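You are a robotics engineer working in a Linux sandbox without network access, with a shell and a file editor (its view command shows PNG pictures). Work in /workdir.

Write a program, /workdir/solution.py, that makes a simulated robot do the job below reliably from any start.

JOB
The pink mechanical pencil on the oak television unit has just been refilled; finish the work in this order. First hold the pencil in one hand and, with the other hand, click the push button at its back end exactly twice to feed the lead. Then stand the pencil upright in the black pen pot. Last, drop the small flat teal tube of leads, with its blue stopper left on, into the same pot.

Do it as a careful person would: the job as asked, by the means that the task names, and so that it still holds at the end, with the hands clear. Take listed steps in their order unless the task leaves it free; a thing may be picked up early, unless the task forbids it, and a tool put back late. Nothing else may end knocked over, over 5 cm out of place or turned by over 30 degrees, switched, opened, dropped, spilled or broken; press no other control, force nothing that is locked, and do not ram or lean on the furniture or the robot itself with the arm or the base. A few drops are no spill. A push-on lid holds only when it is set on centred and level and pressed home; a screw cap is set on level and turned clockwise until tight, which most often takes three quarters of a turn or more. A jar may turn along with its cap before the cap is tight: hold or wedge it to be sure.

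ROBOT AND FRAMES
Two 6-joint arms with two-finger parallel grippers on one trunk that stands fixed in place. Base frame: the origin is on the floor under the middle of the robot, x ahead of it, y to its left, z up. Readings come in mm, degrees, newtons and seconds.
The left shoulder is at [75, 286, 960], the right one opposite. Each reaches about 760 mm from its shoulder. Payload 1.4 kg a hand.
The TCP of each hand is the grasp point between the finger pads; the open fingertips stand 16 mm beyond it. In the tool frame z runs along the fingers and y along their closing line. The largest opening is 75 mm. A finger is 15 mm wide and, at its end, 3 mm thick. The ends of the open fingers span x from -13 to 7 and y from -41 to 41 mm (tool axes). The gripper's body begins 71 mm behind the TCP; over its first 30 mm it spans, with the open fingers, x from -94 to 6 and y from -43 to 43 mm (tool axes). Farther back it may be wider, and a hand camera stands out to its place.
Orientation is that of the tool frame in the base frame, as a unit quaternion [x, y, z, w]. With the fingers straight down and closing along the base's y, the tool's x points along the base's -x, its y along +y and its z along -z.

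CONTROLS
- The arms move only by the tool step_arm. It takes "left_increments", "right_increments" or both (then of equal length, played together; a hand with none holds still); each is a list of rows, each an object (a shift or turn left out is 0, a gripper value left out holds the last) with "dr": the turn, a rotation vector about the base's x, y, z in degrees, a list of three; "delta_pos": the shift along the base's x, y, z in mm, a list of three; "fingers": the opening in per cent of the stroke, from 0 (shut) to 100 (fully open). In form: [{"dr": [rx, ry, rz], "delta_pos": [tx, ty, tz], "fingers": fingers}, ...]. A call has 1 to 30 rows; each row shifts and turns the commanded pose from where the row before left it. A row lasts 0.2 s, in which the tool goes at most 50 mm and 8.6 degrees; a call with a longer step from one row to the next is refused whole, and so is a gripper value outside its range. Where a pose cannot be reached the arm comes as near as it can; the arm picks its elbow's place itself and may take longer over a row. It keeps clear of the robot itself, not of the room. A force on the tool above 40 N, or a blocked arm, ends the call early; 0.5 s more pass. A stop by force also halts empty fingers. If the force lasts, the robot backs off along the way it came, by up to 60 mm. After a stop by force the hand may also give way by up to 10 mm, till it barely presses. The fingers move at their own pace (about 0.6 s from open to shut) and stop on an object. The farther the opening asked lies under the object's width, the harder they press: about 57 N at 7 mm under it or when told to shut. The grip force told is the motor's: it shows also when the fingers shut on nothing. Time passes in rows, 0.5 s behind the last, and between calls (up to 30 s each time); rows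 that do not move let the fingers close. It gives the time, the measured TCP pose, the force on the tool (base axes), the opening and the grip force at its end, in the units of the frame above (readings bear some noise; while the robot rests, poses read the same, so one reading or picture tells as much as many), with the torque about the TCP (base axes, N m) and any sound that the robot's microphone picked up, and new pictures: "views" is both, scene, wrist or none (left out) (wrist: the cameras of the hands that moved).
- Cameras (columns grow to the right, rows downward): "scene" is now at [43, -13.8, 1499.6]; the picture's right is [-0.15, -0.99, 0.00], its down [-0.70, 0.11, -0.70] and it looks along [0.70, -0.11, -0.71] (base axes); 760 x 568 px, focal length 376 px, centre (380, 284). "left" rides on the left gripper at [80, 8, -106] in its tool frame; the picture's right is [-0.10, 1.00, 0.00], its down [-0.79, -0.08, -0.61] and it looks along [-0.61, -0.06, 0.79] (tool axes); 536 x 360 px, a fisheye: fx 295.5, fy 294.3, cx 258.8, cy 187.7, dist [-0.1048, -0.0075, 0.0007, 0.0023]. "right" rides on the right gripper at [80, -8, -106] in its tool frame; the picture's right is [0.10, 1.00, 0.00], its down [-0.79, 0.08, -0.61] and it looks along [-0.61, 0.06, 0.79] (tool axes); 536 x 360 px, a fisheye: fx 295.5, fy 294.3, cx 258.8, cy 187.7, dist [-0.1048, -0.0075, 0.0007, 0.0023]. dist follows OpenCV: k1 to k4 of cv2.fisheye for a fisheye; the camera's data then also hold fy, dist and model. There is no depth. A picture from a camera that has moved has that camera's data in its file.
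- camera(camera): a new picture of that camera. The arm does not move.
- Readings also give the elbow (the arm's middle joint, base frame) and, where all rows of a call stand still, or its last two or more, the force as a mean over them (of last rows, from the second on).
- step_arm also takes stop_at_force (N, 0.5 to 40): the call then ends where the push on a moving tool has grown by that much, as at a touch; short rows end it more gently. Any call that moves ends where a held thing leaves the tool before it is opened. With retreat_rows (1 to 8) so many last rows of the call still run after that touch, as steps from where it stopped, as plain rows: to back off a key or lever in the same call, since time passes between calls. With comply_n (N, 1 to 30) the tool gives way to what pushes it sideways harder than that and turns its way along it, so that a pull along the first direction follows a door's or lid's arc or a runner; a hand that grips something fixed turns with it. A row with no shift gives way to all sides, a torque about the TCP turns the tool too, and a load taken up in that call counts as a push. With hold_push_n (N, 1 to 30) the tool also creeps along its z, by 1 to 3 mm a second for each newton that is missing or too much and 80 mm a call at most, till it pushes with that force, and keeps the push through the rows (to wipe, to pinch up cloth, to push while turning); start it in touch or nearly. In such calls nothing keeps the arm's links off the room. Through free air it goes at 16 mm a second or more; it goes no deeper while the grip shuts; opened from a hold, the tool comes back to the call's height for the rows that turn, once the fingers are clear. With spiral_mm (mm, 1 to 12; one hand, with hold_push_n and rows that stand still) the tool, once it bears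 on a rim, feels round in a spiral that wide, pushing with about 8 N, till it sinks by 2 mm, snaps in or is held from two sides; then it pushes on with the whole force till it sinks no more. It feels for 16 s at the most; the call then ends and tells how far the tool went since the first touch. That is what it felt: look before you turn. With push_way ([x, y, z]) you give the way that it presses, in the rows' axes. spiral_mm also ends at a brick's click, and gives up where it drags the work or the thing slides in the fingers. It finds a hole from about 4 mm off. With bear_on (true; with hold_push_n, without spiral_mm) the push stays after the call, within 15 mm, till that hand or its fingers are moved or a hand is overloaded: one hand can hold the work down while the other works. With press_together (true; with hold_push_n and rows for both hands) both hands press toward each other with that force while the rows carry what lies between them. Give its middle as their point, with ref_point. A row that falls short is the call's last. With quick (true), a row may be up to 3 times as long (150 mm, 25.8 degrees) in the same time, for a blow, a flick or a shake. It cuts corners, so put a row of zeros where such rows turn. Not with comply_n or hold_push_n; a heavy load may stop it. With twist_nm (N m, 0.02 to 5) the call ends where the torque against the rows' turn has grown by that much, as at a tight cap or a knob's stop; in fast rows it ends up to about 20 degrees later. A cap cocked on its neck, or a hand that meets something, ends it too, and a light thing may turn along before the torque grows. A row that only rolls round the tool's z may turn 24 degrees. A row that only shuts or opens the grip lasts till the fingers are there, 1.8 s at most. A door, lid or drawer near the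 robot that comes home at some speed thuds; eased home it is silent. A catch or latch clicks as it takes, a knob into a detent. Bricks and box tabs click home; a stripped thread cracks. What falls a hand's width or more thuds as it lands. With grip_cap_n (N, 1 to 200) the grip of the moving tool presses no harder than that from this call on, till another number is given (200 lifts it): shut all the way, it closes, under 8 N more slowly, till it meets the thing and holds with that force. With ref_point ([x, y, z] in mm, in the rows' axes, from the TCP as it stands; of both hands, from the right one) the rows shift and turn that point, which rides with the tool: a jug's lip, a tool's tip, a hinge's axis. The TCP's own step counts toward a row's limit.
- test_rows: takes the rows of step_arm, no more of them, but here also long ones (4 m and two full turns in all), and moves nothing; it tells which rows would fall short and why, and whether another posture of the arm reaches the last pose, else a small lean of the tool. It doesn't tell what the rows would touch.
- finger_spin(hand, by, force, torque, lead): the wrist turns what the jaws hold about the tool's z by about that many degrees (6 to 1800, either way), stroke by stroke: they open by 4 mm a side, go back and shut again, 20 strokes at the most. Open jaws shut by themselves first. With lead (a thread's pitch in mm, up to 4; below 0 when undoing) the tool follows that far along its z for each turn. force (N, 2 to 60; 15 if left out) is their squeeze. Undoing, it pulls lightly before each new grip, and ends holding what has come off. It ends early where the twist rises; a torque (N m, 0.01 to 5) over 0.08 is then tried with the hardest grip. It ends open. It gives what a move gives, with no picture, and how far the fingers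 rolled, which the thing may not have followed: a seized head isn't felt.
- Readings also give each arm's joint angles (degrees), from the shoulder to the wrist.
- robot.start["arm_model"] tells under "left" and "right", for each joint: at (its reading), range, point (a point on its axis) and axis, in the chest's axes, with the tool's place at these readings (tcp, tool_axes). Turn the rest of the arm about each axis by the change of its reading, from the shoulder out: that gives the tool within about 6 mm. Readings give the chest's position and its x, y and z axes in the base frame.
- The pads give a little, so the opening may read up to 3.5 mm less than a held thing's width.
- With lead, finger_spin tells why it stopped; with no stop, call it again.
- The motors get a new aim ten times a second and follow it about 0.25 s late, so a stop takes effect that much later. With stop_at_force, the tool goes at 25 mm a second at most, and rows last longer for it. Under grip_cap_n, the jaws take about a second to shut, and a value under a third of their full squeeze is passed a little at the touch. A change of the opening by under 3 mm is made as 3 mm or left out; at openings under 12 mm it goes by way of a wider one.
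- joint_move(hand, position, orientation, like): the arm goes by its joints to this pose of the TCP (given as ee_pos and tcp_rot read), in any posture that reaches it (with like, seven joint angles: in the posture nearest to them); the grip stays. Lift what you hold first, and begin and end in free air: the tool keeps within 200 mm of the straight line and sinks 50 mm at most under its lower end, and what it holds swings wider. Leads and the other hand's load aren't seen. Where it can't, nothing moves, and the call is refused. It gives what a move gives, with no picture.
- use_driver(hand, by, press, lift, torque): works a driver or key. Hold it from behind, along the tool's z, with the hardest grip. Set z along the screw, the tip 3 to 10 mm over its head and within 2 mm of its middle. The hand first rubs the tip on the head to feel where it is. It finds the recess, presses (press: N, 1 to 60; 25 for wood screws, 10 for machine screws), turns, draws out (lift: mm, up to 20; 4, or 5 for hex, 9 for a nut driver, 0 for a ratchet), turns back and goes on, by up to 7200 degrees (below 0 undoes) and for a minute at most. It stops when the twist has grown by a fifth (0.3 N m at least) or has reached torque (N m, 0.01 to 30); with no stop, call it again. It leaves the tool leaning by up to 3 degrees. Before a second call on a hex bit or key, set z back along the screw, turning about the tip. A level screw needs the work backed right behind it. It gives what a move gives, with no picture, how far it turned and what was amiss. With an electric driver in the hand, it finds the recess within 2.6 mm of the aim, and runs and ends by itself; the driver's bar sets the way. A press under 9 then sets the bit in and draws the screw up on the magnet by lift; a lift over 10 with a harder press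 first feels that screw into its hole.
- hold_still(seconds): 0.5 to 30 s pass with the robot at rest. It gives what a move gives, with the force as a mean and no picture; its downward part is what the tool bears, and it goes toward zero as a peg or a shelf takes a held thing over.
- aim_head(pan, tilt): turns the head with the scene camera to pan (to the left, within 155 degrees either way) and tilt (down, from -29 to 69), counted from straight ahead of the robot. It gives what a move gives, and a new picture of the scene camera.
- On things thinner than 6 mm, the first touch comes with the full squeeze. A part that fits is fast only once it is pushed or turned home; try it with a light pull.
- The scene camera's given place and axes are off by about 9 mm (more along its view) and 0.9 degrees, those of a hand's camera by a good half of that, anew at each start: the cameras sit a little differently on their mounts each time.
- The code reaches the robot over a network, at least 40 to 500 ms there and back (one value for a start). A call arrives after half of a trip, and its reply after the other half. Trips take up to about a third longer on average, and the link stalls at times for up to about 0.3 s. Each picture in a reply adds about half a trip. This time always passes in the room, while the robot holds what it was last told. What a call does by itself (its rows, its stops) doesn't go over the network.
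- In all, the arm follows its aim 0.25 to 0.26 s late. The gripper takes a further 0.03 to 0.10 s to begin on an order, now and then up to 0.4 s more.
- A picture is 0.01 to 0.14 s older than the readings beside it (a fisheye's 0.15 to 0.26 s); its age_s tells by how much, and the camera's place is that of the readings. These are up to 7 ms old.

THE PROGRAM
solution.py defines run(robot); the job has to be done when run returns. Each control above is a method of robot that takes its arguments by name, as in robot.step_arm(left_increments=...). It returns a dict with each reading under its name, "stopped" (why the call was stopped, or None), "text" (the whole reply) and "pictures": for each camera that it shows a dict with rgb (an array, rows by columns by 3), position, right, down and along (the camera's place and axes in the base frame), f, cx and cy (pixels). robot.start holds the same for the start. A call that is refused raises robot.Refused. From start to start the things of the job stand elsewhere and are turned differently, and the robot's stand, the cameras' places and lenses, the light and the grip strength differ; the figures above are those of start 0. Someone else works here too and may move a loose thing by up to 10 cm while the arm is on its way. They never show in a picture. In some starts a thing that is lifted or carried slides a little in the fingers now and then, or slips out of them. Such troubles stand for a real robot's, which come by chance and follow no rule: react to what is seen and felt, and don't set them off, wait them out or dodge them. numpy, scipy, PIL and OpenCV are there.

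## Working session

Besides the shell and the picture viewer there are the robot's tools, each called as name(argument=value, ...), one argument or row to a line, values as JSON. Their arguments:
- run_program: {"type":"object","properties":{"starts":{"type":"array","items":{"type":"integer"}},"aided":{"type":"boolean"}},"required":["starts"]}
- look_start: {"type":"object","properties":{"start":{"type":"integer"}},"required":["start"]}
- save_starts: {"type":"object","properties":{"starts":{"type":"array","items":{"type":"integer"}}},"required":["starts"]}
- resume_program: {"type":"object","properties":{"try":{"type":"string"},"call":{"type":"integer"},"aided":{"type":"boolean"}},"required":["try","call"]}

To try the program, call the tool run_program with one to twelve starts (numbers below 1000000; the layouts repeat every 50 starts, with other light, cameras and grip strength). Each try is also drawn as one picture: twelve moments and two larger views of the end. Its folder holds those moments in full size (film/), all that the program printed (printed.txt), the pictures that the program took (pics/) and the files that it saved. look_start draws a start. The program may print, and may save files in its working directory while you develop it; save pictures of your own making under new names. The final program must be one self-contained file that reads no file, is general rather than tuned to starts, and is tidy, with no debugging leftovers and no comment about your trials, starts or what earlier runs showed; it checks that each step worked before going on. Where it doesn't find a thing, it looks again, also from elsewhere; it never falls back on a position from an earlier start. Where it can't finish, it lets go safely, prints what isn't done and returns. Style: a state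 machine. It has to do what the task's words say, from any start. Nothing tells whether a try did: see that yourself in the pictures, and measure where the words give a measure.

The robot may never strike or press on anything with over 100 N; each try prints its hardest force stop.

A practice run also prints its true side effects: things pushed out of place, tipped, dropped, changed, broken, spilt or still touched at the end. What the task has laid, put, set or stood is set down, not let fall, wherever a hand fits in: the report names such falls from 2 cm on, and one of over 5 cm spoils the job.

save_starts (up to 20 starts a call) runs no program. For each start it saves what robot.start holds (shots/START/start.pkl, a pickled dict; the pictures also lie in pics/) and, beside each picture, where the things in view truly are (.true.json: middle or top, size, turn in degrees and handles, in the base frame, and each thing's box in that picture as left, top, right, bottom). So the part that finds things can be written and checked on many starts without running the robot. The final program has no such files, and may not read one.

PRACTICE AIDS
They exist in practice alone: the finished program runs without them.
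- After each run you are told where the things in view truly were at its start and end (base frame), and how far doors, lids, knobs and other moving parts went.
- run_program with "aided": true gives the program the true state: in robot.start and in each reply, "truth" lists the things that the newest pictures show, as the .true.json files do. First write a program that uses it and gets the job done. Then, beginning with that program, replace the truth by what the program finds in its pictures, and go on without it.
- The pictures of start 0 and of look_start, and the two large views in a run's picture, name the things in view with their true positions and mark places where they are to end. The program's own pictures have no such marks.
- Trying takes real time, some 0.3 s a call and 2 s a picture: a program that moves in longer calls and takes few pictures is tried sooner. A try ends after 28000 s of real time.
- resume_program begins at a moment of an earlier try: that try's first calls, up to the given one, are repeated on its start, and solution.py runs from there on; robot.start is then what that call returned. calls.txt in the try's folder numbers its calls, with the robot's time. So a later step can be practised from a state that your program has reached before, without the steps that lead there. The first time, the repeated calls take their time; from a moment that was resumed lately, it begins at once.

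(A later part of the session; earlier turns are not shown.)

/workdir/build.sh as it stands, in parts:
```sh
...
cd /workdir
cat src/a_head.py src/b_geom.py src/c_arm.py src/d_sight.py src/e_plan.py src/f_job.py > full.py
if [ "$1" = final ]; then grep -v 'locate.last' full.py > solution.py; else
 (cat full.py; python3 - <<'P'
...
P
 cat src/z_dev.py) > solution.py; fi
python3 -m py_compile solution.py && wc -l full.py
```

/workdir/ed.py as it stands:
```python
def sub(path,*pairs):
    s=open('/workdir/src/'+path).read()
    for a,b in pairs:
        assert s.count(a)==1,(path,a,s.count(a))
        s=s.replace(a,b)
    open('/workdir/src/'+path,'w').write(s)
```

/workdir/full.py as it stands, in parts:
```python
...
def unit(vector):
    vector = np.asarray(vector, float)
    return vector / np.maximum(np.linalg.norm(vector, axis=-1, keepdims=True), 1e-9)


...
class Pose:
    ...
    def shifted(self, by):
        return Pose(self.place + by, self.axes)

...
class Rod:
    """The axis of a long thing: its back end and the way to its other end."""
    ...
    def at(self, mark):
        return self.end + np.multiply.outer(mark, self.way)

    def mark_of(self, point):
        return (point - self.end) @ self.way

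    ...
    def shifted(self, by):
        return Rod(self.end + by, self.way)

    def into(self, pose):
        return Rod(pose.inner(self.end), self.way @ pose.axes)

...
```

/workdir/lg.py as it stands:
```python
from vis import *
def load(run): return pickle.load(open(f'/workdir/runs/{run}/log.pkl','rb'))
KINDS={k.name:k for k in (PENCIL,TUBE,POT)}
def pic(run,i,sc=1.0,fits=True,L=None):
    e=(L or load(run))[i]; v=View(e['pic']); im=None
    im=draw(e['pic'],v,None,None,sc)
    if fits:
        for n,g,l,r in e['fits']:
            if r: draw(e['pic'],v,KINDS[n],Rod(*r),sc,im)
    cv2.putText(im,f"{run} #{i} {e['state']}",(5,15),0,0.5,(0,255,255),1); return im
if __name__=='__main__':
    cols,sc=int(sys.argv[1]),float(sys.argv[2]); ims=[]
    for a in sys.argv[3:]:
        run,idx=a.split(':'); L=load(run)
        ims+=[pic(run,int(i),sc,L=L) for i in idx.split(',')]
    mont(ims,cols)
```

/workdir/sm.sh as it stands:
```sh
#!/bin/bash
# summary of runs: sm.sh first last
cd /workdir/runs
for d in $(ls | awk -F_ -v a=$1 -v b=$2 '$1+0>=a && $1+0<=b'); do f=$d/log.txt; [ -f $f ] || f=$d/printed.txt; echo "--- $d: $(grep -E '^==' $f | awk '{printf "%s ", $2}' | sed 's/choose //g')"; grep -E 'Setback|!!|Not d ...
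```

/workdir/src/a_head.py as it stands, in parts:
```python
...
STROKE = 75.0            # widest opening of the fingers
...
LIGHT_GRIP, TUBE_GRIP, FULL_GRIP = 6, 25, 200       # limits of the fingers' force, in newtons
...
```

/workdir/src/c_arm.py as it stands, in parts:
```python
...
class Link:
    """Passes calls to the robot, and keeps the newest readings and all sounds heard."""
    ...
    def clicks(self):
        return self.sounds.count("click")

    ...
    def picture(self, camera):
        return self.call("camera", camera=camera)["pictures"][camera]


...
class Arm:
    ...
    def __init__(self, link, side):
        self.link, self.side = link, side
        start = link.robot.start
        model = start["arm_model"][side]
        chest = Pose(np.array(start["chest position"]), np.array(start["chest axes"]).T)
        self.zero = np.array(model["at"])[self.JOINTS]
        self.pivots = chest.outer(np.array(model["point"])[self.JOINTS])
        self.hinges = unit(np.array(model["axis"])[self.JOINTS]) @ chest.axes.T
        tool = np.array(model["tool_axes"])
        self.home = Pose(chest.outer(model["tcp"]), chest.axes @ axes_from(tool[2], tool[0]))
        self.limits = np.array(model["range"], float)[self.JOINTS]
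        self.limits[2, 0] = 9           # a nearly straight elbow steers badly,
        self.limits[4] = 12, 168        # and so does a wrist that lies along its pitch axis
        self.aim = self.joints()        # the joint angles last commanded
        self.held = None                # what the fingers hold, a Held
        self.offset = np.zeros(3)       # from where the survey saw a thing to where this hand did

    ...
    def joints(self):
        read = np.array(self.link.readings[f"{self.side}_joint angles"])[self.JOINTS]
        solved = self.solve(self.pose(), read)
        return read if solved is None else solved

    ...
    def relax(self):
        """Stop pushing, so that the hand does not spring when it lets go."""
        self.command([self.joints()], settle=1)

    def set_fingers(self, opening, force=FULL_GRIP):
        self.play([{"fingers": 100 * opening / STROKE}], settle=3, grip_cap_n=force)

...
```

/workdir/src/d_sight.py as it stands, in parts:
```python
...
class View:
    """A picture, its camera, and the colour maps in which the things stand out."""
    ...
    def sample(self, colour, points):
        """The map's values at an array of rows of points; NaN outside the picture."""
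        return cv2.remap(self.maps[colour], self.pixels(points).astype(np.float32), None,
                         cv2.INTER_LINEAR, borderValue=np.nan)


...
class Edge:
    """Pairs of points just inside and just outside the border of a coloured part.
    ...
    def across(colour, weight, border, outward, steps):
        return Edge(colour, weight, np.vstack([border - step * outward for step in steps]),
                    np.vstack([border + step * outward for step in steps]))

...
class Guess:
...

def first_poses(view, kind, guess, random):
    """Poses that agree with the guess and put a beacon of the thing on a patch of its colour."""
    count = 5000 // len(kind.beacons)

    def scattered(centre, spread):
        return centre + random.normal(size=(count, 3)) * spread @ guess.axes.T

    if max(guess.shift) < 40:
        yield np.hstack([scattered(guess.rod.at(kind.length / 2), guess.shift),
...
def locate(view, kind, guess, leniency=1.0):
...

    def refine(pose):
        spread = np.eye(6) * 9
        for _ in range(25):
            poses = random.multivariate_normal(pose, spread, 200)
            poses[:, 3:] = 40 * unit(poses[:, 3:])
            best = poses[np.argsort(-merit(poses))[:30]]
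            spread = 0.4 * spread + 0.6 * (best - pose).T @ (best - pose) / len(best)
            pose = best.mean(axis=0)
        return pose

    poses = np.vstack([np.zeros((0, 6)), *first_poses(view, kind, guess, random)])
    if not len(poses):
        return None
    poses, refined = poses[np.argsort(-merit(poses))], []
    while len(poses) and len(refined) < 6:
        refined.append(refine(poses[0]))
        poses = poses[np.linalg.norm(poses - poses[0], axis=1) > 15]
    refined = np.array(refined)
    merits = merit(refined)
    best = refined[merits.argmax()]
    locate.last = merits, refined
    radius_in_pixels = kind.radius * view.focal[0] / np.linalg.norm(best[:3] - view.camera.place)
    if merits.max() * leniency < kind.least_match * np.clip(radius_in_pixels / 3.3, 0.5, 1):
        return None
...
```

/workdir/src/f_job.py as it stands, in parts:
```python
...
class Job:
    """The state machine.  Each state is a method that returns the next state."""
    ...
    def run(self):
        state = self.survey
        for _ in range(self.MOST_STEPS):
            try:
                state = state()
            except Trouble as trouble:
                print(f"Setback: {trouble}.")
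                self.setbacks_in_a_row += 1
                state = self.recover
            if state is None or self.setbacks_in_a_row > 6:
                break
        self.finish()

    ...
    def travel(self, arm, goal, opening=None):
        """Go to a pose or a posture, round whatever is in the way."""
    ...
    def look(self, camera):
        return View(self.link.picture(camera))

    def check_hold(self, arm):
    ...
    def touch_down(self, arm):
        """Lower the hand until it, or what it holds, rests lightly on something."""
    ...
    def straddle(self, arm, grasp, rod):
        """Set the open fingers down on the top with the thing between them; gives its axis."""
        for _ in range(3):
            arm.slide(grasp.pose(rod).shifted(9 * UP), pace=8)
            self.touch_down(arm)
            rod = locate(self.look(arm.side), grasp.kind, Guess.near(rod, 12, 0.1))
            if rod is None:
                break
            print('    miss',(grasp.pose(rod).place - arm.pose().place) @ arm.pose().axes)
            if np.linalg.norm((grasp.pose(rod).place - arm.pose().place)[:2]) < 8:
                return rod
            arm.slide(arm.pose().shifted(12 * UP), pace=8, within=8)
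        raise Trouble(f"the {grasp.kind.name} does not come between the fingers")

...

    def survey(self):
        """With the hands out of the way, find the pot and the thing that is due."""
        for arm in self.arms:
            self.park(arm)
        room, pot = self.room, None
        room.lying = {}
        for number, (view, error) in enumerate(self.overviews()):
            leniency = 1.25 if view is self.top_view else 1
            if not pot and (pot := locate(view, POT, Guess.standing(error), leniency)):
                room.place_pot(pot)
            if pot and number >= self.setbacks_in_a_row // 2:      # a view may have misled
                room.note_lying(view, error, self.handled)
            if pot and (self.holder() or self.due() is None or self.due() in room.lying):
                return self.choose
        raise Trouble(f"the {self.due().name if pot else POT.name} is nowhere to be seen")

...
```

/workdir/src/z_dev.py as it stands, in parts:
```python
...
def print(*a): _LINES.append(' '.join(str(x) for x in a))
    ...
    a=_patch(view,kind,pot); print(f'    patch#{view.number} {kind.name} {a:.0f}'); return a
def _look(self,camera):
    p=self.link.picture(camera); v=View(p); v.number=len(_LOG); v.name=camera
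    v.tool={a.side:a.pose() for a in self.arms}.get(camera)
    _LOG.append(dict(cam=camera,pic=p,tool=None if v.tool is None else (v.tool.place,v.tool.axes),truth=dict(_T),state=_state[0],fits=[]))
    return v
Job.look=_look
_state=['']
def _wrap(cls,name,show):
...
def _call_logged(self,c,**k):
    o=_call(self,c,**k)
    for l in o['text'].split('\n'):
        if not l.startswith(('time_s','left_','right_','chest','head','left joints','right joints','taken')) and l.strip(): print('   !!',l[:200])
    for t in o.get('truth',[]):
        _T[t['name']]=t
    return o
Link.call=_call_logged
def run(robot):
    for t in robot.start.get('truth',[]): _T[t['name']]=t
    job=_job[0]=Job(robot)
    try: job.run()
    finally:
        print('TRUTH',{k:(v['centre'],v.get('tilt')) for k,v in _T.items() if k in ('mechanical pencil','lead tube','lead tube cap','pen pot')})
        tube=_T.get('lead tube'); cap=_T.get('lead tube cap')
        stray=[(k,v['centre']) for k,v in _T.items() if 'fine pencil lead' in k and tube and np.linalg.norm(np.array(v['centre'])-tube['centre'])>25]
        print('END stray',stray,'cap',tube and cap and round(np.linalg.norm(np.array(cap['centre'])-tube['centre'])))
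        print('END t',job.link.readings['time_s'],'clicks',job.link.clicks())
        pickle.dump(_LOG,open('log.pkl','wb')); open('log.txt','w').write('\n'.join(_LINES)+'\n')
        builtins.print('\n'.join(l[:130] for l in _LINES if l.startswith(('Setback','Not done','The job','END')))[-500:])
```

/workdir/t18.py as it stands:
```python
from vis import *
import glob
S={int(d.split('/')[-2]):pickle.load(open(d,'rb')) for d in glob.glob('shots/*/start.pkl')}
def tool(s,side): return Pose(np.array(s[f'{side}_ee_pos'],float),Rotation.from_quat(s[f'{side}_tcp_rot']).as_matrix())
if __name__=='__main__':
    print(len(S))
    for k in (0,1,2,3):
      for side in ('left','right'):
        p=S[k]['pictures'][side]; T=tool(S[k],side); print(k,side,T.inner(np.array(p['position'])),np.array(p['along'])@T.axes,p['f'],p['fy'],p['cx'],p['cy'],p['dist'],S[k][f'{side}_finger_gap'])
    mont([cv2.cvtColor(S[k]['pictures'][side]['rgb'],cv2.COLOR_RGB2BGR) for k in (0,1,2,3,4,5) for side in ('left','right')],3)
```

```bash
cd /workdir && python3 - <<'P'
from ed import sub
sub('d_sight.py',
('''def first_poses(view, kind, guess, random):''','''def climb(merit, start, random):
    """The nearby peak of a merit, found by sampling ever more narrowly round the best trials."""
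    spread = 9 * np.eye(len(start))
    for _ in range(25):
        trials = random.multivariate_normal(start, spread, 200)
        best = trials[np.argsort(-merit(trials))[:30]]
        spread = 0.4 * spread + 0.6 * (best - start).T @ (best - start) / len(best)
        start = best.mean(axis=0)
    return start


def mount_error(view, tool):
    """How far from their place a hand's camera sees its open fingers; None if it does not."""
    inner = np.linspace((-11, 37.7, 11), (-35, 37.7, -23), 12)
    outer = [(7.2, np.interp(-z, (-10.5, 12.5, 32.5), (39.9, 44.2, 52.4)), z)
             for z in np.linspace(10, -32, 12)]
    border = np.vstack([inner, outer, [(8, 38.5, 12.2)] * 4])
    outward = np.array([(0, -1, 0)] * 12 + [(0, 1, 0)] * 12 + [(0.8, 0, 0.6)] * 4)
    edge = Edge.across("dark", 1, *(np.vstack([one, one * [1, -1, 1]]) for one in (border, outward)),
                       steps=(0.6, 1.5))

    def merit(shifts):
        inside, outside = (view.sample(edge.colour, tool.outer(points + shifts[:, None]))
                           for points in (edge.inside, edge.outside))
        return np.nan_to_num(inside - outside).mean(axis=1)

    random = np.random.default_rng(0)
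    shifts = random.normal(0, 8, (5000, 3))
    shift = climb(merit, shifts[merit(shifts).argmax()], random)
    mount_error.last = merit(shift[None])[0]
    return shift if merit(shift[None])[0] > 0.25 else None


def first_poses(view, kind, guess, random):'''),
('''    def refine(pose):
        spread = np.eye(6) * 9
        for _ in range(25):
            poses = random.multivariate_normal(pose, spread, 200)
            poses[:, 3:] = 40 * unit(poses[:, 3:])
            best = poses[np.argsort(-merit(poses))[:30]]
            spread = 0.4 * spread + 0.6 * (best - pose).T @ (best - pose) / len(best)
            pose = best.mean(axis=0)
        return pose

''',''),
('refined.append(refine(poses[0]))','refined.append(climb(merit, poses[0], random))'))
P
cat > t21.py <<'P'
from t18 import *
_,_,_,X,F=pickle.load(open('t20.pkl','rb')); R=[];M=[]
t=time.time()
for k in sorted(S):
    for side in ('left','right'):
        R.append(mount_error(View(S[k]['pictures'][side]),tool(S[k],side))); M.append(mount_error.last)
print(time.time()-t,[i for i,r in enumerate(R) if r is None],np.percentile(M,[0,5,50,100]))
D=np.array([r if r is not None else [99]*3 for r in R])-X; print(D.mean(0),D.std(0),np.abs(D).max(0),np.array(R).mean(0))
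P
python3 t21.py
```

```text
48.03467798233032 [] [0.51 0.62 0.73 0.83]
[ 0.41  0.01 -0.81] [0.18 0.07 0.63] [0.86 0.2  2.23] [ 0.38 -0.28 -0.72]
```

```bash
cd /workdir && python3 - <<'P'
from ed import sub
s=open('src/d_sight.py').read()
a=s.index('    inner = np.linspace((-11'); b=s.index('    def merit(shifts)')
s=s[:a]+'''    inner = np.linspace((-10.6, 37.7, 10.3), (-34.6, 37.7, -23.7), 12)
    outer = [np.linspace((7.6, 39.9, 9.8), (7.6, 44.2, -13.2), 6, endpoint=False),
             np.linspace((7.6, 44.2, -13.2), (7.6, 52.4, -33.2), 6)]
    border = np.vstack([inner, *outer, [(8.4, 38.5, 11.5)] * 4])
    outward = np.array([(0, -1, 0)] * 12 + [(0, 1, 0)] * 12 + [(0.8, 0, 0.6)] * 4)
    mirror = np.array([1, -1, 1])
    edge = Edge.across("dark", 1, np.vstack([border, border * mirror]),
                       np.vstack([outward, outward * mirror]), (0.6, 1.5))

'''+s[b:]
s=s.replace('[0] > 0.25 else None','[0] > 0.35 else None')
open('src/d_sight.py','w').write(s)
sub('c_arm.py',('''        self.offset = np.zeros(3) ''','''        self.mount_error = np.zeros(3)  # from its camera's true place to the given one
        self.offset = np.zeros(3) '''))
sub('f_job.py',
('''        state = self.survey
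''','''        state = self.calibrate
'''),
('''        return View(self.link.picture(camera))
''','''        view = View(self.link.picture(camera))
        for arm in self.arms:
            if arm.side == camera:
                view.camera = view.camera.shifted(-arm.pose().axes @ arm.mount_error)
        return view
'''),
('''    def survey(self):
''','''    def calibrate(self):
        """Learn how each hand's camera really sits from where it sees the open fingers."""
        for arm in self.arms:
            for posture in (arm.joints(), self.PARKED[arm.side]):
                self.travel(arm, posture, STROKE)
                if (error := mount_error(self.look(arm.side), arm.pose())) is not None:
                    arm.mount_error = error
                    break
        return self.survey

    def survey(self):
'''))
sub('z_dev.py',
('''def _look(self,camera):
    p=self.link.picture(camera); v=View(p); v.number''','''_look0=Job.look; _pic0=Link.picture; _P=[None]
def _pic(self,c): _P[0]=_pic0(self,c); return _P[0]
Link.picture=_pic
_me=mount_error
def mount_error(v,t):
    r=_me(v,t); print('    mount',r,round(mount_error.last,2)); return r
def _look(self,camera):
    v=_look0(self,camera); p=dict(_P[0],position=v.camera.place); v.number'''),
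('''    for t in o.get('truth',[]):
        _T[t['name']]=t
''','''    for t in o.get('truth',[]):
        _T[t['name']]=t
    N={t['name']:t for t in o.get('truth',[])}
    for t in o.get('truth',[]):
        if t['name']=='fine pencil lead' and 'lead tube' in N and np.linalg.norm(np.array(t['centre'])-N['lead tube']['centre'])>25: _STRAY[0]=t['centre']
'''),
('''        stray=[(k,v['centre']) for k,v in _T.items() if 'fine pencil lead' in k and tube and np.linalg.norm(np.array(v['centre'])-tube['centre'])>25]
        print('END stray',stray,'cap',tube and cap and round(np.linalg.norm(np.array(cap['centre'])-tube['centre'])))
        print('END t',job.link.readings['time_s'],'clicks',job.link.clicks())''',
'''        print('END t',job.link.readings['time_s'],' '.join(job.link.sounds.split()),'STRAY' if _STRAY[0] else '',_STRAY[0] or '')'''),
('_state=[','_STRAY=[None]\n_state=['))
P
sed -i "s/grep -v 'locate.last'/grep -v -E 'locate.last|mount_error.last|print\\\\(.    '/" build.sh; cat build.sh; python3 t21.py; ./build.sh; grep -n -B25 -A3 'Setback' runs/031_start317/log.txt | cut -c1-190
```

```text
#!/bin/bash
cd /workdir
cat src/a_head.py src/b_geom.py src/c_arm.py src/d_sight.py src/e_plan.py src/f_job.py > full.py
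if [ "$1" = final ]; then grep -v -E 'locate.last|mount_error.last|print\(.    ' full.py > solution.py; else
 (cat full.py; python3 - <<'P'
import re
s=open('/workdir/src/f_job.py').read(); s=s[s.index('# ---- the states'):]
print('STATES =',[n for n in re.findall(r'\n    def (\w+)\(self\):',s)])
P
 cat src/z_dev.py) > solution.py; fi
python3 -m py_compile solution.py && wc -l full.py
47.89620614051819 [] [0.51 0.62 0.73 0.83]
[ 0.01  0.01 -0.12] [0.18 0.07 0.62] [0.68 0.24 2.03] [-0.02 -0.28 -0.03]
1353 full.py
107-== choose t=191.8 clicks 2
108-== fetch t=191.8 clicks 2
109-  find_grasp -> {'mark': 42, 'facing': 1, 'yaw': 12, 'tilt': -20, 'roll': -10}
110-  swing left at [556.8  11.5 890.5] trail [-1.  -1.5 -5.5] gap 46.1 q [ 31  53  51  47  82 -48]
111-  swing left at [546.6  19.6 814.4] trail [-1.8  1.8 -7.8] gap 46.1 q [ 31  61  52  46  82 -48]
112-    see#25 scene pen pot [35 35 16 16 13 13] end [621.8  92.2 807.4] way [   1   -1 -100] err [ 19.2 -14.1  -0.6]
113-    see#26 left tube of leads [79 79 79 79 61 42] end [554.5 -30.8 720.8] way [ -1 100  -4] err [ 3.9 -5.4  6.1] tool [-15.5 -19.4 103.7] [ 95  18 -27]
114-  find_grasp -> {'mark': 42, 'facing': 1, 'yaw': 12, 'tilt': -20, 'roll': -10}
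115-  slide left at [551.6  15.8 761.1] trail [-2.5  2.6 -4.2] gap 46.1 q [ 31  67  51  41  82 -46]
116-    see#27 left tube of leads [69 69 69 69 69 33] end [552.6 -29.  722.5] way [ -1 100  -4] err [ 2.2 -3.6  8. ] tool [-28.6 -15.8  49.3] [ 94  21 -27]
117-  slide left at [548.4  18.2 746.6] trail [-1.6  2.9 -5.9] gap 46.1 q [ 31  68  54  37  82 -47]
118-  push left at [548.8  17.7 744.7] trail [-2.   3.4 -8. ] gap 46.1 q [ 31  68  54  37  82 -47]
119-  push left at [549.3  17.8 741. ] trail [-2.5  3.3 -8.3] gap 46.1 q [ 31  68  54  36  82 -47]
120-  push left at [547.7  19.2 735.9] trail [-1.   1.9 -7.2] gap 46.1 q [ 31  68  55  36  82 -47]
121-  push left at [547.9  19.3 735.7] trail [ -1.2   1.8 -11. ] gap 46.1 q [ 31  69  54  36  82 -47]
122-  push left at [547.8  19.3 735.4] trail [ -1.1   1.8 -14.7] gap 46.1 q [ 31  69  55  36  82 -47]
123-    see#28 left tube of leads [62 62 62 62 62 62] end [552.7 -25.3 722.7] way [ -2 100  -4] err [1.8 0.2 8.2] tool [-37.9  -7.1  26.2] [ 95  19 -27]
124-    miss [ 1.3  1.9 -4.8]
125-  set_fingers left at [547.6  18.3 736.7] trail [ 0.2  1.  -1.3] gap 21.1 q [ 31  68  55  36  82 -47]
126-  push left at [547.6  17.9 736.6] trail [ 0.2  1.4 -5.2] gap 21.1 q [ 31  68  55  36  82 -47]
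127-  push left at [548.3  17.8 734. ] trail [-0.5  1.5 -6.6] gap 21.1 q [ 31  69  54  36  82 -47]
128-  push left at [549.2  16.8 733.8] trail [ -1.4   2.5 -10.4] gap 21.2 q [ 31  69  54  35  82 -47]
129-  push left at [549.1  16.7 733.5] trail [ -1.3   2.6 -14.1] gap 21.2 q [ 31  69  54  35  82 -47]
130-  set_fingers left at [551.4  15.  739. ] trail [-2.3  1.7 -5.5] gap 0.0 q [ 31  69  54  36  82 -47]
131-  set_fingers left at [551.3  15.  739. ] trail [-2.2  1.7 -5.5] gap 0.0 q [ 31  69  54  36  82 -47]
132:Setback: the fingers did not shut on the tube of leads.
133-== recover t=233.0 clicks 2
134-  set_fingers left at [551.6  14.8 736.3] trail [-2.5  1.9 -2.8] gap 28.1 q [ 31  69  55  35  82 -47]
135-  slide left at [545.4  22.  754.8] trail [-0.4  1.8  5. ] gap 28.1 q [ 31  64  59  35  82 -47]
```

```bash
cd /workdir && python3 - <<'P'
from ed import sub
sub('f_job.py',('''        self.touch_down(arm)
        arm.relax()
        arm.set_fingers(0, LIGHT_GRIP)
''','''        self.touch_down(arm)
        arm.set_fingers(0, LIGHT_GRIP)
'''))
P
./build.sh; for r in runs/031*; do echo $r; grep -B1 -A0 -E 'set_fingers (left|right).*gap [0-9]?[0-9]\.[0-9] ' $r/log.txt | grep -A1 push | grep -v '^--' | cut -c1-90 | tail -2; done
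```

```text
1352 full.py
runs/031_start104
  push left at [566.7 123.2 728.8] trail [ -2.3   0.7 -11.8] gap 20.2 q [ 12  72  51  53  
  set_fingers left at [566.7 123.1 730. ] trail [-0.   0.1 -1.2] gap 11.2 q [ 12  72  52  
runs/031_start315
  push left at [451.6  80.1 725. ] trail [ -2.4  -0.4 -11.6] gap 21.3 q [20 55 87 37 80 95
  set_fingers left at [453.2  79.6 726.9] trail [-1.6  0.5 -1.9] gap 11.4 q [20 55 86 38 8
runs/031_start317
  push left at [418.    8.5 730. ] trail [ -1.1   1.6 -11.5] gap 20.8 q [30 58 80 42 80 91
  set_fingers left at [418.1   7.8 730.8] trail [-0.1  0.7 -0.8] gap 11.3 q [30 58 80 42 8
runs/031_start319
  push left at [548.8 105.9 727.8] trail [ -2.7   1.3 -15.4] gap 21.1 q [ 27  76  40  58  
  set_fingers left at [550.8 105.  728.6] trail [-2.   0.9 -0.8] gap 11.6 q [ 27  76  40  
runs/031_start320
  push left at [555.6 125.3 728.3] trail [ -2.7   0.3 -12. ] gap 19.7 q [12 71 54 53 80 99
  set_fingers left at [558.1 124.9 731.1] trail [-2.5  0.4 -2.8] gap 11.0 q [12 71 53 54 8
runs/031_start324
  push left at [496.7  84.9 724.1] trail [ -2.9   1.6 -14.5] gap 22.7 q [ 32  65  63  47  
  set_fingers left at [496.6  85.1 725.6] trail [ 0.1 -0.2 -1.5] gap 11.5 q [ 32  65  63  
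runs/031_start331
  push left at [551.6  21.7 730. ] trail [ -3.4  -0.6 -14.7] gap 21.1 q [ 26  73  47  51  
  set_fingers left at [552.6  22.  730.6] trail [-1.  -0.3 -0.6] gap 11.5 q [ 26  73  46  
runs/031_start356
  push left at [550.2  77.1 732. ] trail [ -2.3  -0.4 -11.4] gap 21.0 q [ 15  65  69  35  
  set_fingers left at [550.4  77.6 733. ] trail [-0.2 -0.5 -1. ] gap 11.2 q [ 14  65  69  
runs/031_start358
  push left at [561.3  74.7 724.3] trail [ -4.4   1.6 -11.2] gap 19.6 q [ 17  69  59  43  
  set_fingers left at [562.4  74.4 725.2] trail [-1.1  0.3 -0.9] gap 11.2 q [ 17  69  59  
```

run_program(
  starts=[317,324,367,381,406,408,383,391],
  aided=true,
)

```text
start 317: the program ran to its end; ended at 337 s after 181 calls; force stops 0; side effects: none; picture: runs/032_start317/film.png
truly, at the start (base frame, mm): mechanical pencil middle [550.0, -161.0, 716.0], turned 0.0 degrees; pen pot middle [601.0, 105.0, 759.0], turned -2.0 degrees; lead tube middle [550.0, 14.0, 713.0], turned 0.0 degrees
truly, at the end (base frame, mm): mechanical pencil middle [614.0, 129.0, 774.0], turned 169.0 degrees; pink pencil button middle [622.0, 137.0, 841.0], slid to -0.0 (shut 0.0, open 3.0); pen pot middle [602.0, 106.0, 759.0], turned -2.0 degrees; lead tube middle [604.0, 106.0, 733.0], turned -106.0 degrees; pen middle [450.0, 750.0, 715.0], turned -90.0 degrees; pen middle [550.0, 750.0, 715.0], turned -90.0 degrees; top grey drawer middle [521.0, 640.0, 549.0], slid to 0.0 (shut 0.0, open 400.0); lead tube cap middle [574.0, 114.0, 719.0], turned -106.0 degrees
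truly, parts that move: top grey drawer slides from 0 (shut) to 400 (open) mm: 0 at the start, 0 to 0 on the way, 0 at the end; pink pencil button slides from 0 (shut) to 3 (open) mm: -0 at the start, -0 to 3 on the way, -0 at the end; wood door turns from 0 (shut) to 100 (open) degrees: 0 at the start, 0 to 0 on the way, 0 at the end
The job is done.
END t 336.9 click click

start 324: the program ran to its end; ended at 282 s after 143 calls; force stops 0; side effects: none; picture: runs/032_start324/film.png
truly, at the start (base frame, mm): mechanical pencil middle [500.0, -111.0, 716.0], turned 0.0 degrees; pen pot middle [585.0, 112.0, 759.0], turned -44.0 degrees; lead tube middle [500.0, 64.0, 713.0], turned 0.0 degrees
truly, at the end (base frame, mm): mechanical pencil middle [586.0, 107.0, 764.0], turned -103.0 degrees; pink pencil button middle [548.0, 105.0, 820.0], slid to -0.0 (shut 0.0, open 3.0); pen pot middle [585.0, 112.0, 759.0], turned -44.0 degrees; lead tube middle [602.0, 123.0, 743.0], turned 31.0 degrees; pen middle [400.0, 800.0, 715.0], turned -90.0 degrees; pen middle [500.0, 800.0, 715.0], turned -90.0 degrees; top grey drawer middle [471.0, 690.0, 549.0], slid to 0.0 (shut 0.0, open 400.0); pencil cap middle [545.0, 105.0, 823.0], turned -103.0 degrees
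truly, parts that move: top grey drawer slides from 0 (shut) to 400 (open) mm: 0 at the start, 0 to 0 on the way, 0 at the end; pink pencil button slides from 0 (shut) to 3 (open) mm: -0 at the start, -0 to 3 on the way, -0 at the end; wood door turns from 0 (shut) to 100 (open) degrees: 0 at the start, 0 to 0 on the way, 0 at the end
The job is done.
END t 282.3 click click

start 367: the program ran to its end; ended at 344 s after 182 calls; force stops 0; side effects: none; picture: runs/032_start367/film.png
truly, at the start (base frame, mm): mechanical pencil middle [550.0, -161.0, 716.0], turned 0.0 degrees; pen pot middle [601.0, 105.0, 759.0], turned -2.0 degrees; lead tube middle [550.0, 14.0, 713.0], turned 0.0 degrees
truly, at the end (base frame, mm): mechanical pencil middle [617.0, 126.0, 774.0], turned 155.0 degrees; pink pencil button middle [626.0, 134.0, 841.0], slid to -0.0 (shut 0.0, open 3.0); pen pot middle [603.0, 105.0, 759.0], turned -2.0 degrees; lead tube middle [600.0, 99.0, 745.0], turned 142.0 degrees; pen middle [450.0, 750.0, 715.0], turned -90.0 degrees; pen middle [550.0, 750.0, 715.0], turned -90.0 degrees; top grey drawer middle [521.0, 640.0, 549.0], slid to 0.0 (shut 0.0, open 400.0)
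truly, parts that move: top grey drawer slides from 0 (shut) to 400 (open) mm: 0 at the start, 0 to 0 on the way, 0 at the end; pink pencil button slides from 0 (shut) to 3 (open) mm: -0 at the start, -0 to 3 on the way, -0 at the end; wood door turns from 0 (shut) to 100 (open) degrees: 0 at the start, 0 to 0 on the way, 0 at the end
The job is done.
END t 343.5 click click

start 381: the program ran to its end; ended at 282 s after 135 calls; force stops 0; side effects: none; picture: runs/032_start381/film.png
truly, at the start (base frame, mm): mechanical pencil middle [550.0, -161.0, 716.0], turned 0.0 degrees; pen pot middle [619.0, 155.0, 759.0], turned 80.0 degrees; lead tube middle [550.0, 14.0, 713.0], turned 0.0 degrees
truly, at the end (base frame, mm): mechanical pencil middle [631.0, 180.0, 773.0], turned 149.0 degrees; pink pencil button middle [638.0, 195.0, 839.0], slid to -0.0 (shut 0.0, open 3.0); pen pot middle [624.0, 159.0, 759.0], turned 78.0 degrees; lead tube middle [626.0, 160.0, 733.0], turned -92.0 degrees; pen middle [450.0, 750.0, 715.0], turned -90.0 degrees; pen middle [550.0, 750.0, 715.0], turned -90.0 degrees; top grey drawer middle [521.0, 640.0, 549.0], slid to 0.0 (shut 0.0, open 400.0); lead tube cap middle [595.0, 161.0, 719.0], turned -92.0 degrees; eraser middle [600.0, 880.0, 716.0], turned -75.0 degrees
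truly, parts that move: top grey drawer slides from 0 (shut) to 400 (open) mm: 0 at the start, 0 to 0 on the way, 0 at the end; pink pencil button slides from 0 (shut) to 3 (open) mm: -0 at the start, -0 to 3 on the way, -0 at the end; wood door turns from 0 (shut) to 100 (open) degrees: 0 at the start, 0 to 0 on the way, 0 at the end
The job is done.
END t 281.6 click click

start 406: the program ran to its end; ended at 425 s after 195 calls; force stops 0; side effects: none; picture: runs/032_start406/film.png
truly, at the start (base frame, mm): mechanical pencil middle [550.0, -111.0, 716.0], turned 0.0 degrees; pen pot middle [637.0, 151.0, 759.0], turned -175.0 degrees; lead tube middle [550.0, 64.0, 713.0], turned 0.0 degrees
truly, at the end (base frame, mm): mechanical pencil middle [650.0, 175.0, 774.0], turned 174.0 degrees; pink pencil button middle [656.0, 185.0, 841.0], slid to -0.0 (shut 0.0, open 3.0); pen pot middle [640.0, 151.0, 759.0], turned -175.0 degrees; lead tube middle [641.0, 151.0, 732.0], turned -100.0 degrees; pen middle [450.0, 800.0, 715.0], turned -90.0 degrees; pen middle [550.0, 800.0, 715.0], turned -90.0 degrees; top grey drawer middle [521.0, 690.0, 549.0], slid to 0.0 (shut 0.0, open 400.0); lead tube cap middle [611.0, 156.0, 719.0], turned -100.0 degrees
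truly, parts that move: top grey drawer slides from 0 (shut) to 400 (open) mm: 0 at the start, 0 to 0 on the way, 0 at the end; pink pencil button slides from 0 (shut) to 3 (open) mm: -0 at the start, -0 to 3 on the way, -0 at the end; wood door turns from 0 (shut) to 100 (open) degrees: 0 at the start, 0 to 0 on the way, 0 at the end
The job is done.
END t 424.5 click click

start 408: the program ran to its end; ended at 331 s after 141 calls; force stops 0; side effects: none; picture: runs/032_start408/film.png
truly, at the start (base frame, mm): mechanical pencil middle [550.0, -111.0, 716.0], turned 0.0 degrees; pen pot middle [639.0, 108.0, 759.0], turned 123.0 degrees; lead tube middle [550.0, 64.0, 713.0], turned 0.0 degrees
truly, at the end (base frame, mm): mechanical pencil middle [649.0, 133.0, 773.0], turned 135.0 degrees; pink pencil button middle [651.0, 147.0, 840.0], slid to -0.0 (shut 0.0, open 3.0); pen pot middle [641.0, 111.0, 759.0], turned 120.0 degrees; lead tube middle [642.0, 107.0, 733.0], turned -104.0 degrees; pen middle [450.0, 800.0, 715.0], turned -90.0 degrees; pen middle [550.0, 800.0, 715.0], turned -90.0 degrees; top grey drawer middle [521.0, 690.0, 549.0], slid to 0.0 (shut 0.0, open 400.0)
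truly, parts that move: top grey drawer slides from 0 (shut) to 400 (open) mm: 0 at the start, 0 to 0 on the way, 0 at the end; pink pencil button slides from 0 (shut) to 3 (open) mm: -0 at the start, -0 to 3 on the way, -0 at the end; wood door turns from 0 (shut) to 100 (open) degrees: 0 at the start, 0 to 0 on the way, 0 at the end
The job is done.
END t 330.3 click click

start 383: the program ran to its end; ended at 259 s after 136 calls; force stops 0; side effects: none; picture: runs/032_start383/film.png
truly, at the start (base frame, mm): mechanical pencil middle [550.0, -111.0, 716.0], turned 0.0 degrees; pen pot middle [659.0, 100.0, 759.0], turned -116.0 degrees; lead tube middle [550.0, 64.0, 713.0], turned 0.0 degrees
truly, at the end (base frame, mm): mechanical pencil middle [662.0, 125.0, 774.0], turned 170.0 degrees; pink pencil button middle [663.0, 136.0, 841.0], slid to -0.0 (shut 0.0, open 3.0); pen pot middle [660.0, 99.0, 759.0], turned -117.0 degrees; lead tube middle [662.0, 98.0, 734.0], turned -96.0 degrees; pen middle [450.0, 800.0, 715.0], turned -90.0 degrees; pen middle [550.0, 800.0, 715.0], turned -90.0 degrees; top grey drawer middle [521.0, 690.0, 549.0], slid to 0.0 (shut 0.0, open 400.0)
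truly, parts that move: top grey drawer slides from 0 (shut) to 400 (open) mm: 0 at the start, 0 to 0 on the way, 0 at the end; pink pencil button slides from 0 (shut) to 3 (open) mm: -0 at the start, -0 to 3 on the way, -0 at the end; wood door turns from 0 (shut) to 100 (open) degrees: 0 at the start, 0 to 0 on the way, 0 at the end
The job is done.
END t 258.9 click click

start 391: the program ran to its end; ended at 273 s after 128 calls; force stops 0; side effects: none; picture: runs/032_start391/film.png
truly, at the start (base frame, mm): mechanical pencil middle [500.0, -111.0, 716.0], turned 0.0 degrees; pen pot middle [519.0, 189.0, 759.0], turned -169.0 degrees; lead tube middle [500.0, 64.0, 713.0], turned 0.0 degrees
truly, at the end (base frame, mm): mechanical pencil middle [530.0, 216.0, 773.0], turned 176.0 degrees; pink pencil button middle [534.0, 232.0, 839.0], slid to -0.0 (shut 0.0, open 3.0); pen pot middle [523.0, 194.0, 759.0], turned -168.0 degrees; lead tube middle [521.0, 197.0, 731.0], turned 87.0 degrees; pen middle [400.0, 800.0, 715.0], turned -90.0 degrees; pen middle [500.0, 800.0, 715.0], turned -90.0 degrees; lead tube cap middle [552.0, 195.0, 744.0], turned 87.0 degrees; top grey drawer middle [471.0, 690.0, 549.0], slid to 0.0 (shut 0.0, open 400.0)
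truly, parts that move: top grey drawer slides from 0 (shut) to 400 (open) mm: 0 at the start, 0 to 0 on the way, 0 at the end; pink pencil button slides from 0 (shut) to 3 (open) mm: -0 at the start, -0 to 3 on the way, -0 at the end; wood door turns from 0 (shut) to 100 (open) degrees: 0 at the start, 0 to 0 on the way, 0 at the end
The job is done.
END t 273.1 click click
```

```bash
cd /workdir && ./sm.sh 32 32 | grep -v -E 'TRUTH|END'; grep -h -E 'mount|miss' runs/032_*/log.txt | tr -s ' ' | tr '\n' ' '; echo; python3 - <<'P'
from lg import *
import glob,os
np.set_printoptions(precision=1,suppress=True)
for d in sorted(glob.glob('runs/032*')):
    L=load(os.path.basename(d)); out=[]; last=None
    for i,e in enumerate(L):
        for n,g,l,r in e['fits']:
            if r and l==1.4 and (n,e['cam'])!=last:
                last=(n,e['cam']); h=Rod(*r).into(Pose(*e['tool'])); m=h.mark_of(np.array([-2,0,10.])); out.append(f"{n[0]}{e['cam'][0]} m{m:.0f} {h.at(m)} t{np.degrees(np.arcsin(h.way[2])):.0f}")
    print(d[-3:],' | '.join(out))
P
grep -h 'find_grasp' runs/032_start{317,367,406,408}/log.txt | uniq -c | cut -c1-120
```

```text
--- 032_start317: calibrate survey fetch click hand_over stand_pencil check_pot survey fetch put_back survey fetch drop_tube check_pot finish 
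--- 032_start324: calibrate survey fetch click hand_over stand_pencil check_pot survey fetch drop_tube check_pot finish 
--- 032_start367: calibrate survey fetch click hand_over stand_pencil check_pot survey fetch put_back survey fetch drop_tube check_pot finish 
--- 032_start381: calibrate survey fetch click hand_over stand_pencil check_pot survey fetch drop_tube check_pot finish 
--- 032_start383: calibrate survey fetch click hand_over stand_pencil check_pot survey fetch drop_tube check_pot finish 
--- 032_start391: calibrate survey fetch click hand_over stand_pencil check_pot survey fetch drop_tube check_pot finish 
--- 032_start406: calibrate survey fetch click hand_over stand_pencil check_pot survey fetch put_back survey fetch drop_tube check_pot finish 
--- 032_start408: calibrate survey fetch click hand_over stand_pencil check_pot survey fetch drop_tube check_pot finish 
 mount [ 3.6 4.2 -4.1] 0.74  mount [ 3.3 -0.2 2.1] 0.75  miss [-1. 0.4 -0.1]  miss [-0.9 1.1 0.5]  miss [-1.3 1.3 -0.8]  mount [ 8.3 2. -9.9] 0.77  mount [-5.4 -7.2 -0.8] 0.8  miss [1.4 0.4 0.7]  miss [-0.2 -1.9 0. ]  mount [-4. -2.1 4.8] 0.77  mount [ 5.5 -1.9 3.6] 0.73  miss [ 0.6 -0.7 1.6]  miss [ 2.2 0.8 -2.4]  miss [-2.5 -1.3 -2. ]  mount [-11. -4.3 3. ] 0.75  mount [ 3.6 1.6 -5.7] 0.79  miss [-0.1 3.1 0.7]  miss [ 1.5 2. -5.6]  mount [ 2.2 3.2 -3.4] 0.8  mount [5.7 1.6 2. ] 0.71  miss [ 0.6 0.7 -0.3]  miss [-0.5 -0.1 -3.3]  mount [ 1.1 3.5 -2.9] 0.72  mount [ 3.1 -0.7 -0.2] 0.78  miss [-1.2 -3.1 1. ]  miss [ 0.1 -1. -0.2]  mount [ 2.7 0.7 -8.4] 0.8  mount [-4.6 -3.5 2.4] 0.8  miss [ 2.1 0.3 -3.2]  miss [ 2. -5.9 -4. ]  miss [-0.2 8.7 -2.6]  miss [ 0.4 2.1 -2.5]  mount [0.8 0.6 5.2] 0.73  mount [ 6. -6.5 -2.8] 0.71  miss [ 0.1 2.6 -0.8]  miss [ 0.8 -0.9 -1.2] 
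317 pr m71 [-2.   0.7 11.5] t1 | pl m26 [2.5 0.  6.1] t49 | tl m37 [-0.3 -0.7 15.8] t-17
324 pr m73 [-2.  -0.6 10.9] t-1 | pl m24 [ 0.8 -1.   7.3] t47 | tl m40 [-2.6 -1.7 14.1] t9
367 pr m73 [-1.5 -0.1 12.5] t11 | pl m27 [ 1.7 -0.8  6.8] t49 | tl m36 [-0.1  0.2 16.9] t-16
381 pr m72 [-2.   0.3  9.6] t2 | pl m24 [ 2.  -0.9  6.2] t47 | tl m52 [-2.1 -0.6 13.6] t-1
383 pr m74 [-1.5  0.5 12.7] t10 | pl m26 [1.8 0.  6.7] t49 | tl m50 [-3.7  0.9 14.7] t-20
391 pr m72 [-2.   0.  10.3] t-0 | pl m25 [ 2.3 -0.3  5.9] t46 | tl m40 [-2.  -0.8 11.1] t-2
406 pr m75 [-1.2  0.1 12.2] t21 | pl m24 [ 0.6 -0.7  7.6] t48 | tl m34 [-0.7 -1.2 14.1] t-18
408 pr m73 [-1.2  0.5 15.2] t8 | pl m23 [ 1.2 -0.9  7. ] t47 | tl m53 [-3.1 -0.5 15.2] t-12
      2   find_grasp -> {'mark': 72, 'facing': -1, 'yaw': 0, 'tilt': 0, 'roll': 5}
      2   find_grasp -> {'mark': 42, 'facing': 1, 'yaw': 12, 'tilt': -20, 'roll': -10}
      3   find_grasp -> {'mark': 53, 'facing': -1, 'yaw': 0, 'tilt': 10, 'roll': 0}
      2   find_grasp -> {'mark': 72, 'facing': -1, 'yaw': 0, 'tilt': -10, 'roll': 0}
      1   find_grasp -> {'mark': 42, 'facing': 1, 'yaw': -12, 'tilt': 0, 'roll': -10}
      1   find_grasp -> None
      2   find_grasp -> {'mark': 42, 'facing': 1, 'yaw': 12, 'tilt': -20, 'roll': -10}
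      3   find_grasp -> {'mark': 53, 'facing': -1, 'yaw': 0, 'tilt': 10, 'roll': 0}
      2   find_grasp -> {'mark': 72, 'facing': -1, 'yaw': 0, 'tilt': -20, 'roll': 5}
      1   find_grasp -> {'mark': 53, 'facing': -1, 'yaw': 0, 'tilt': 10, 'roll': 5}
      1   find_grasp -> None
      2   find_grasp -> {'mark': 42, 'facing': 1, 'yaw': 0, 'tilt': -20, 'roll': -5}
      3   find_grasp -> {'mark': 53, 'facing': -1, 'yaw': 0, 'tilt': 10, 'roll': 0}
      2   find_grasp -> {'mark': 72, 'facing': -1, 'yaw': 0, 'tilt': -10, 'roll': 5}
      2   find_grasp -> {'mark': 53, 'facing': -1, 'yaw': 0, 'tilt': 10, 'roll': 5}
```

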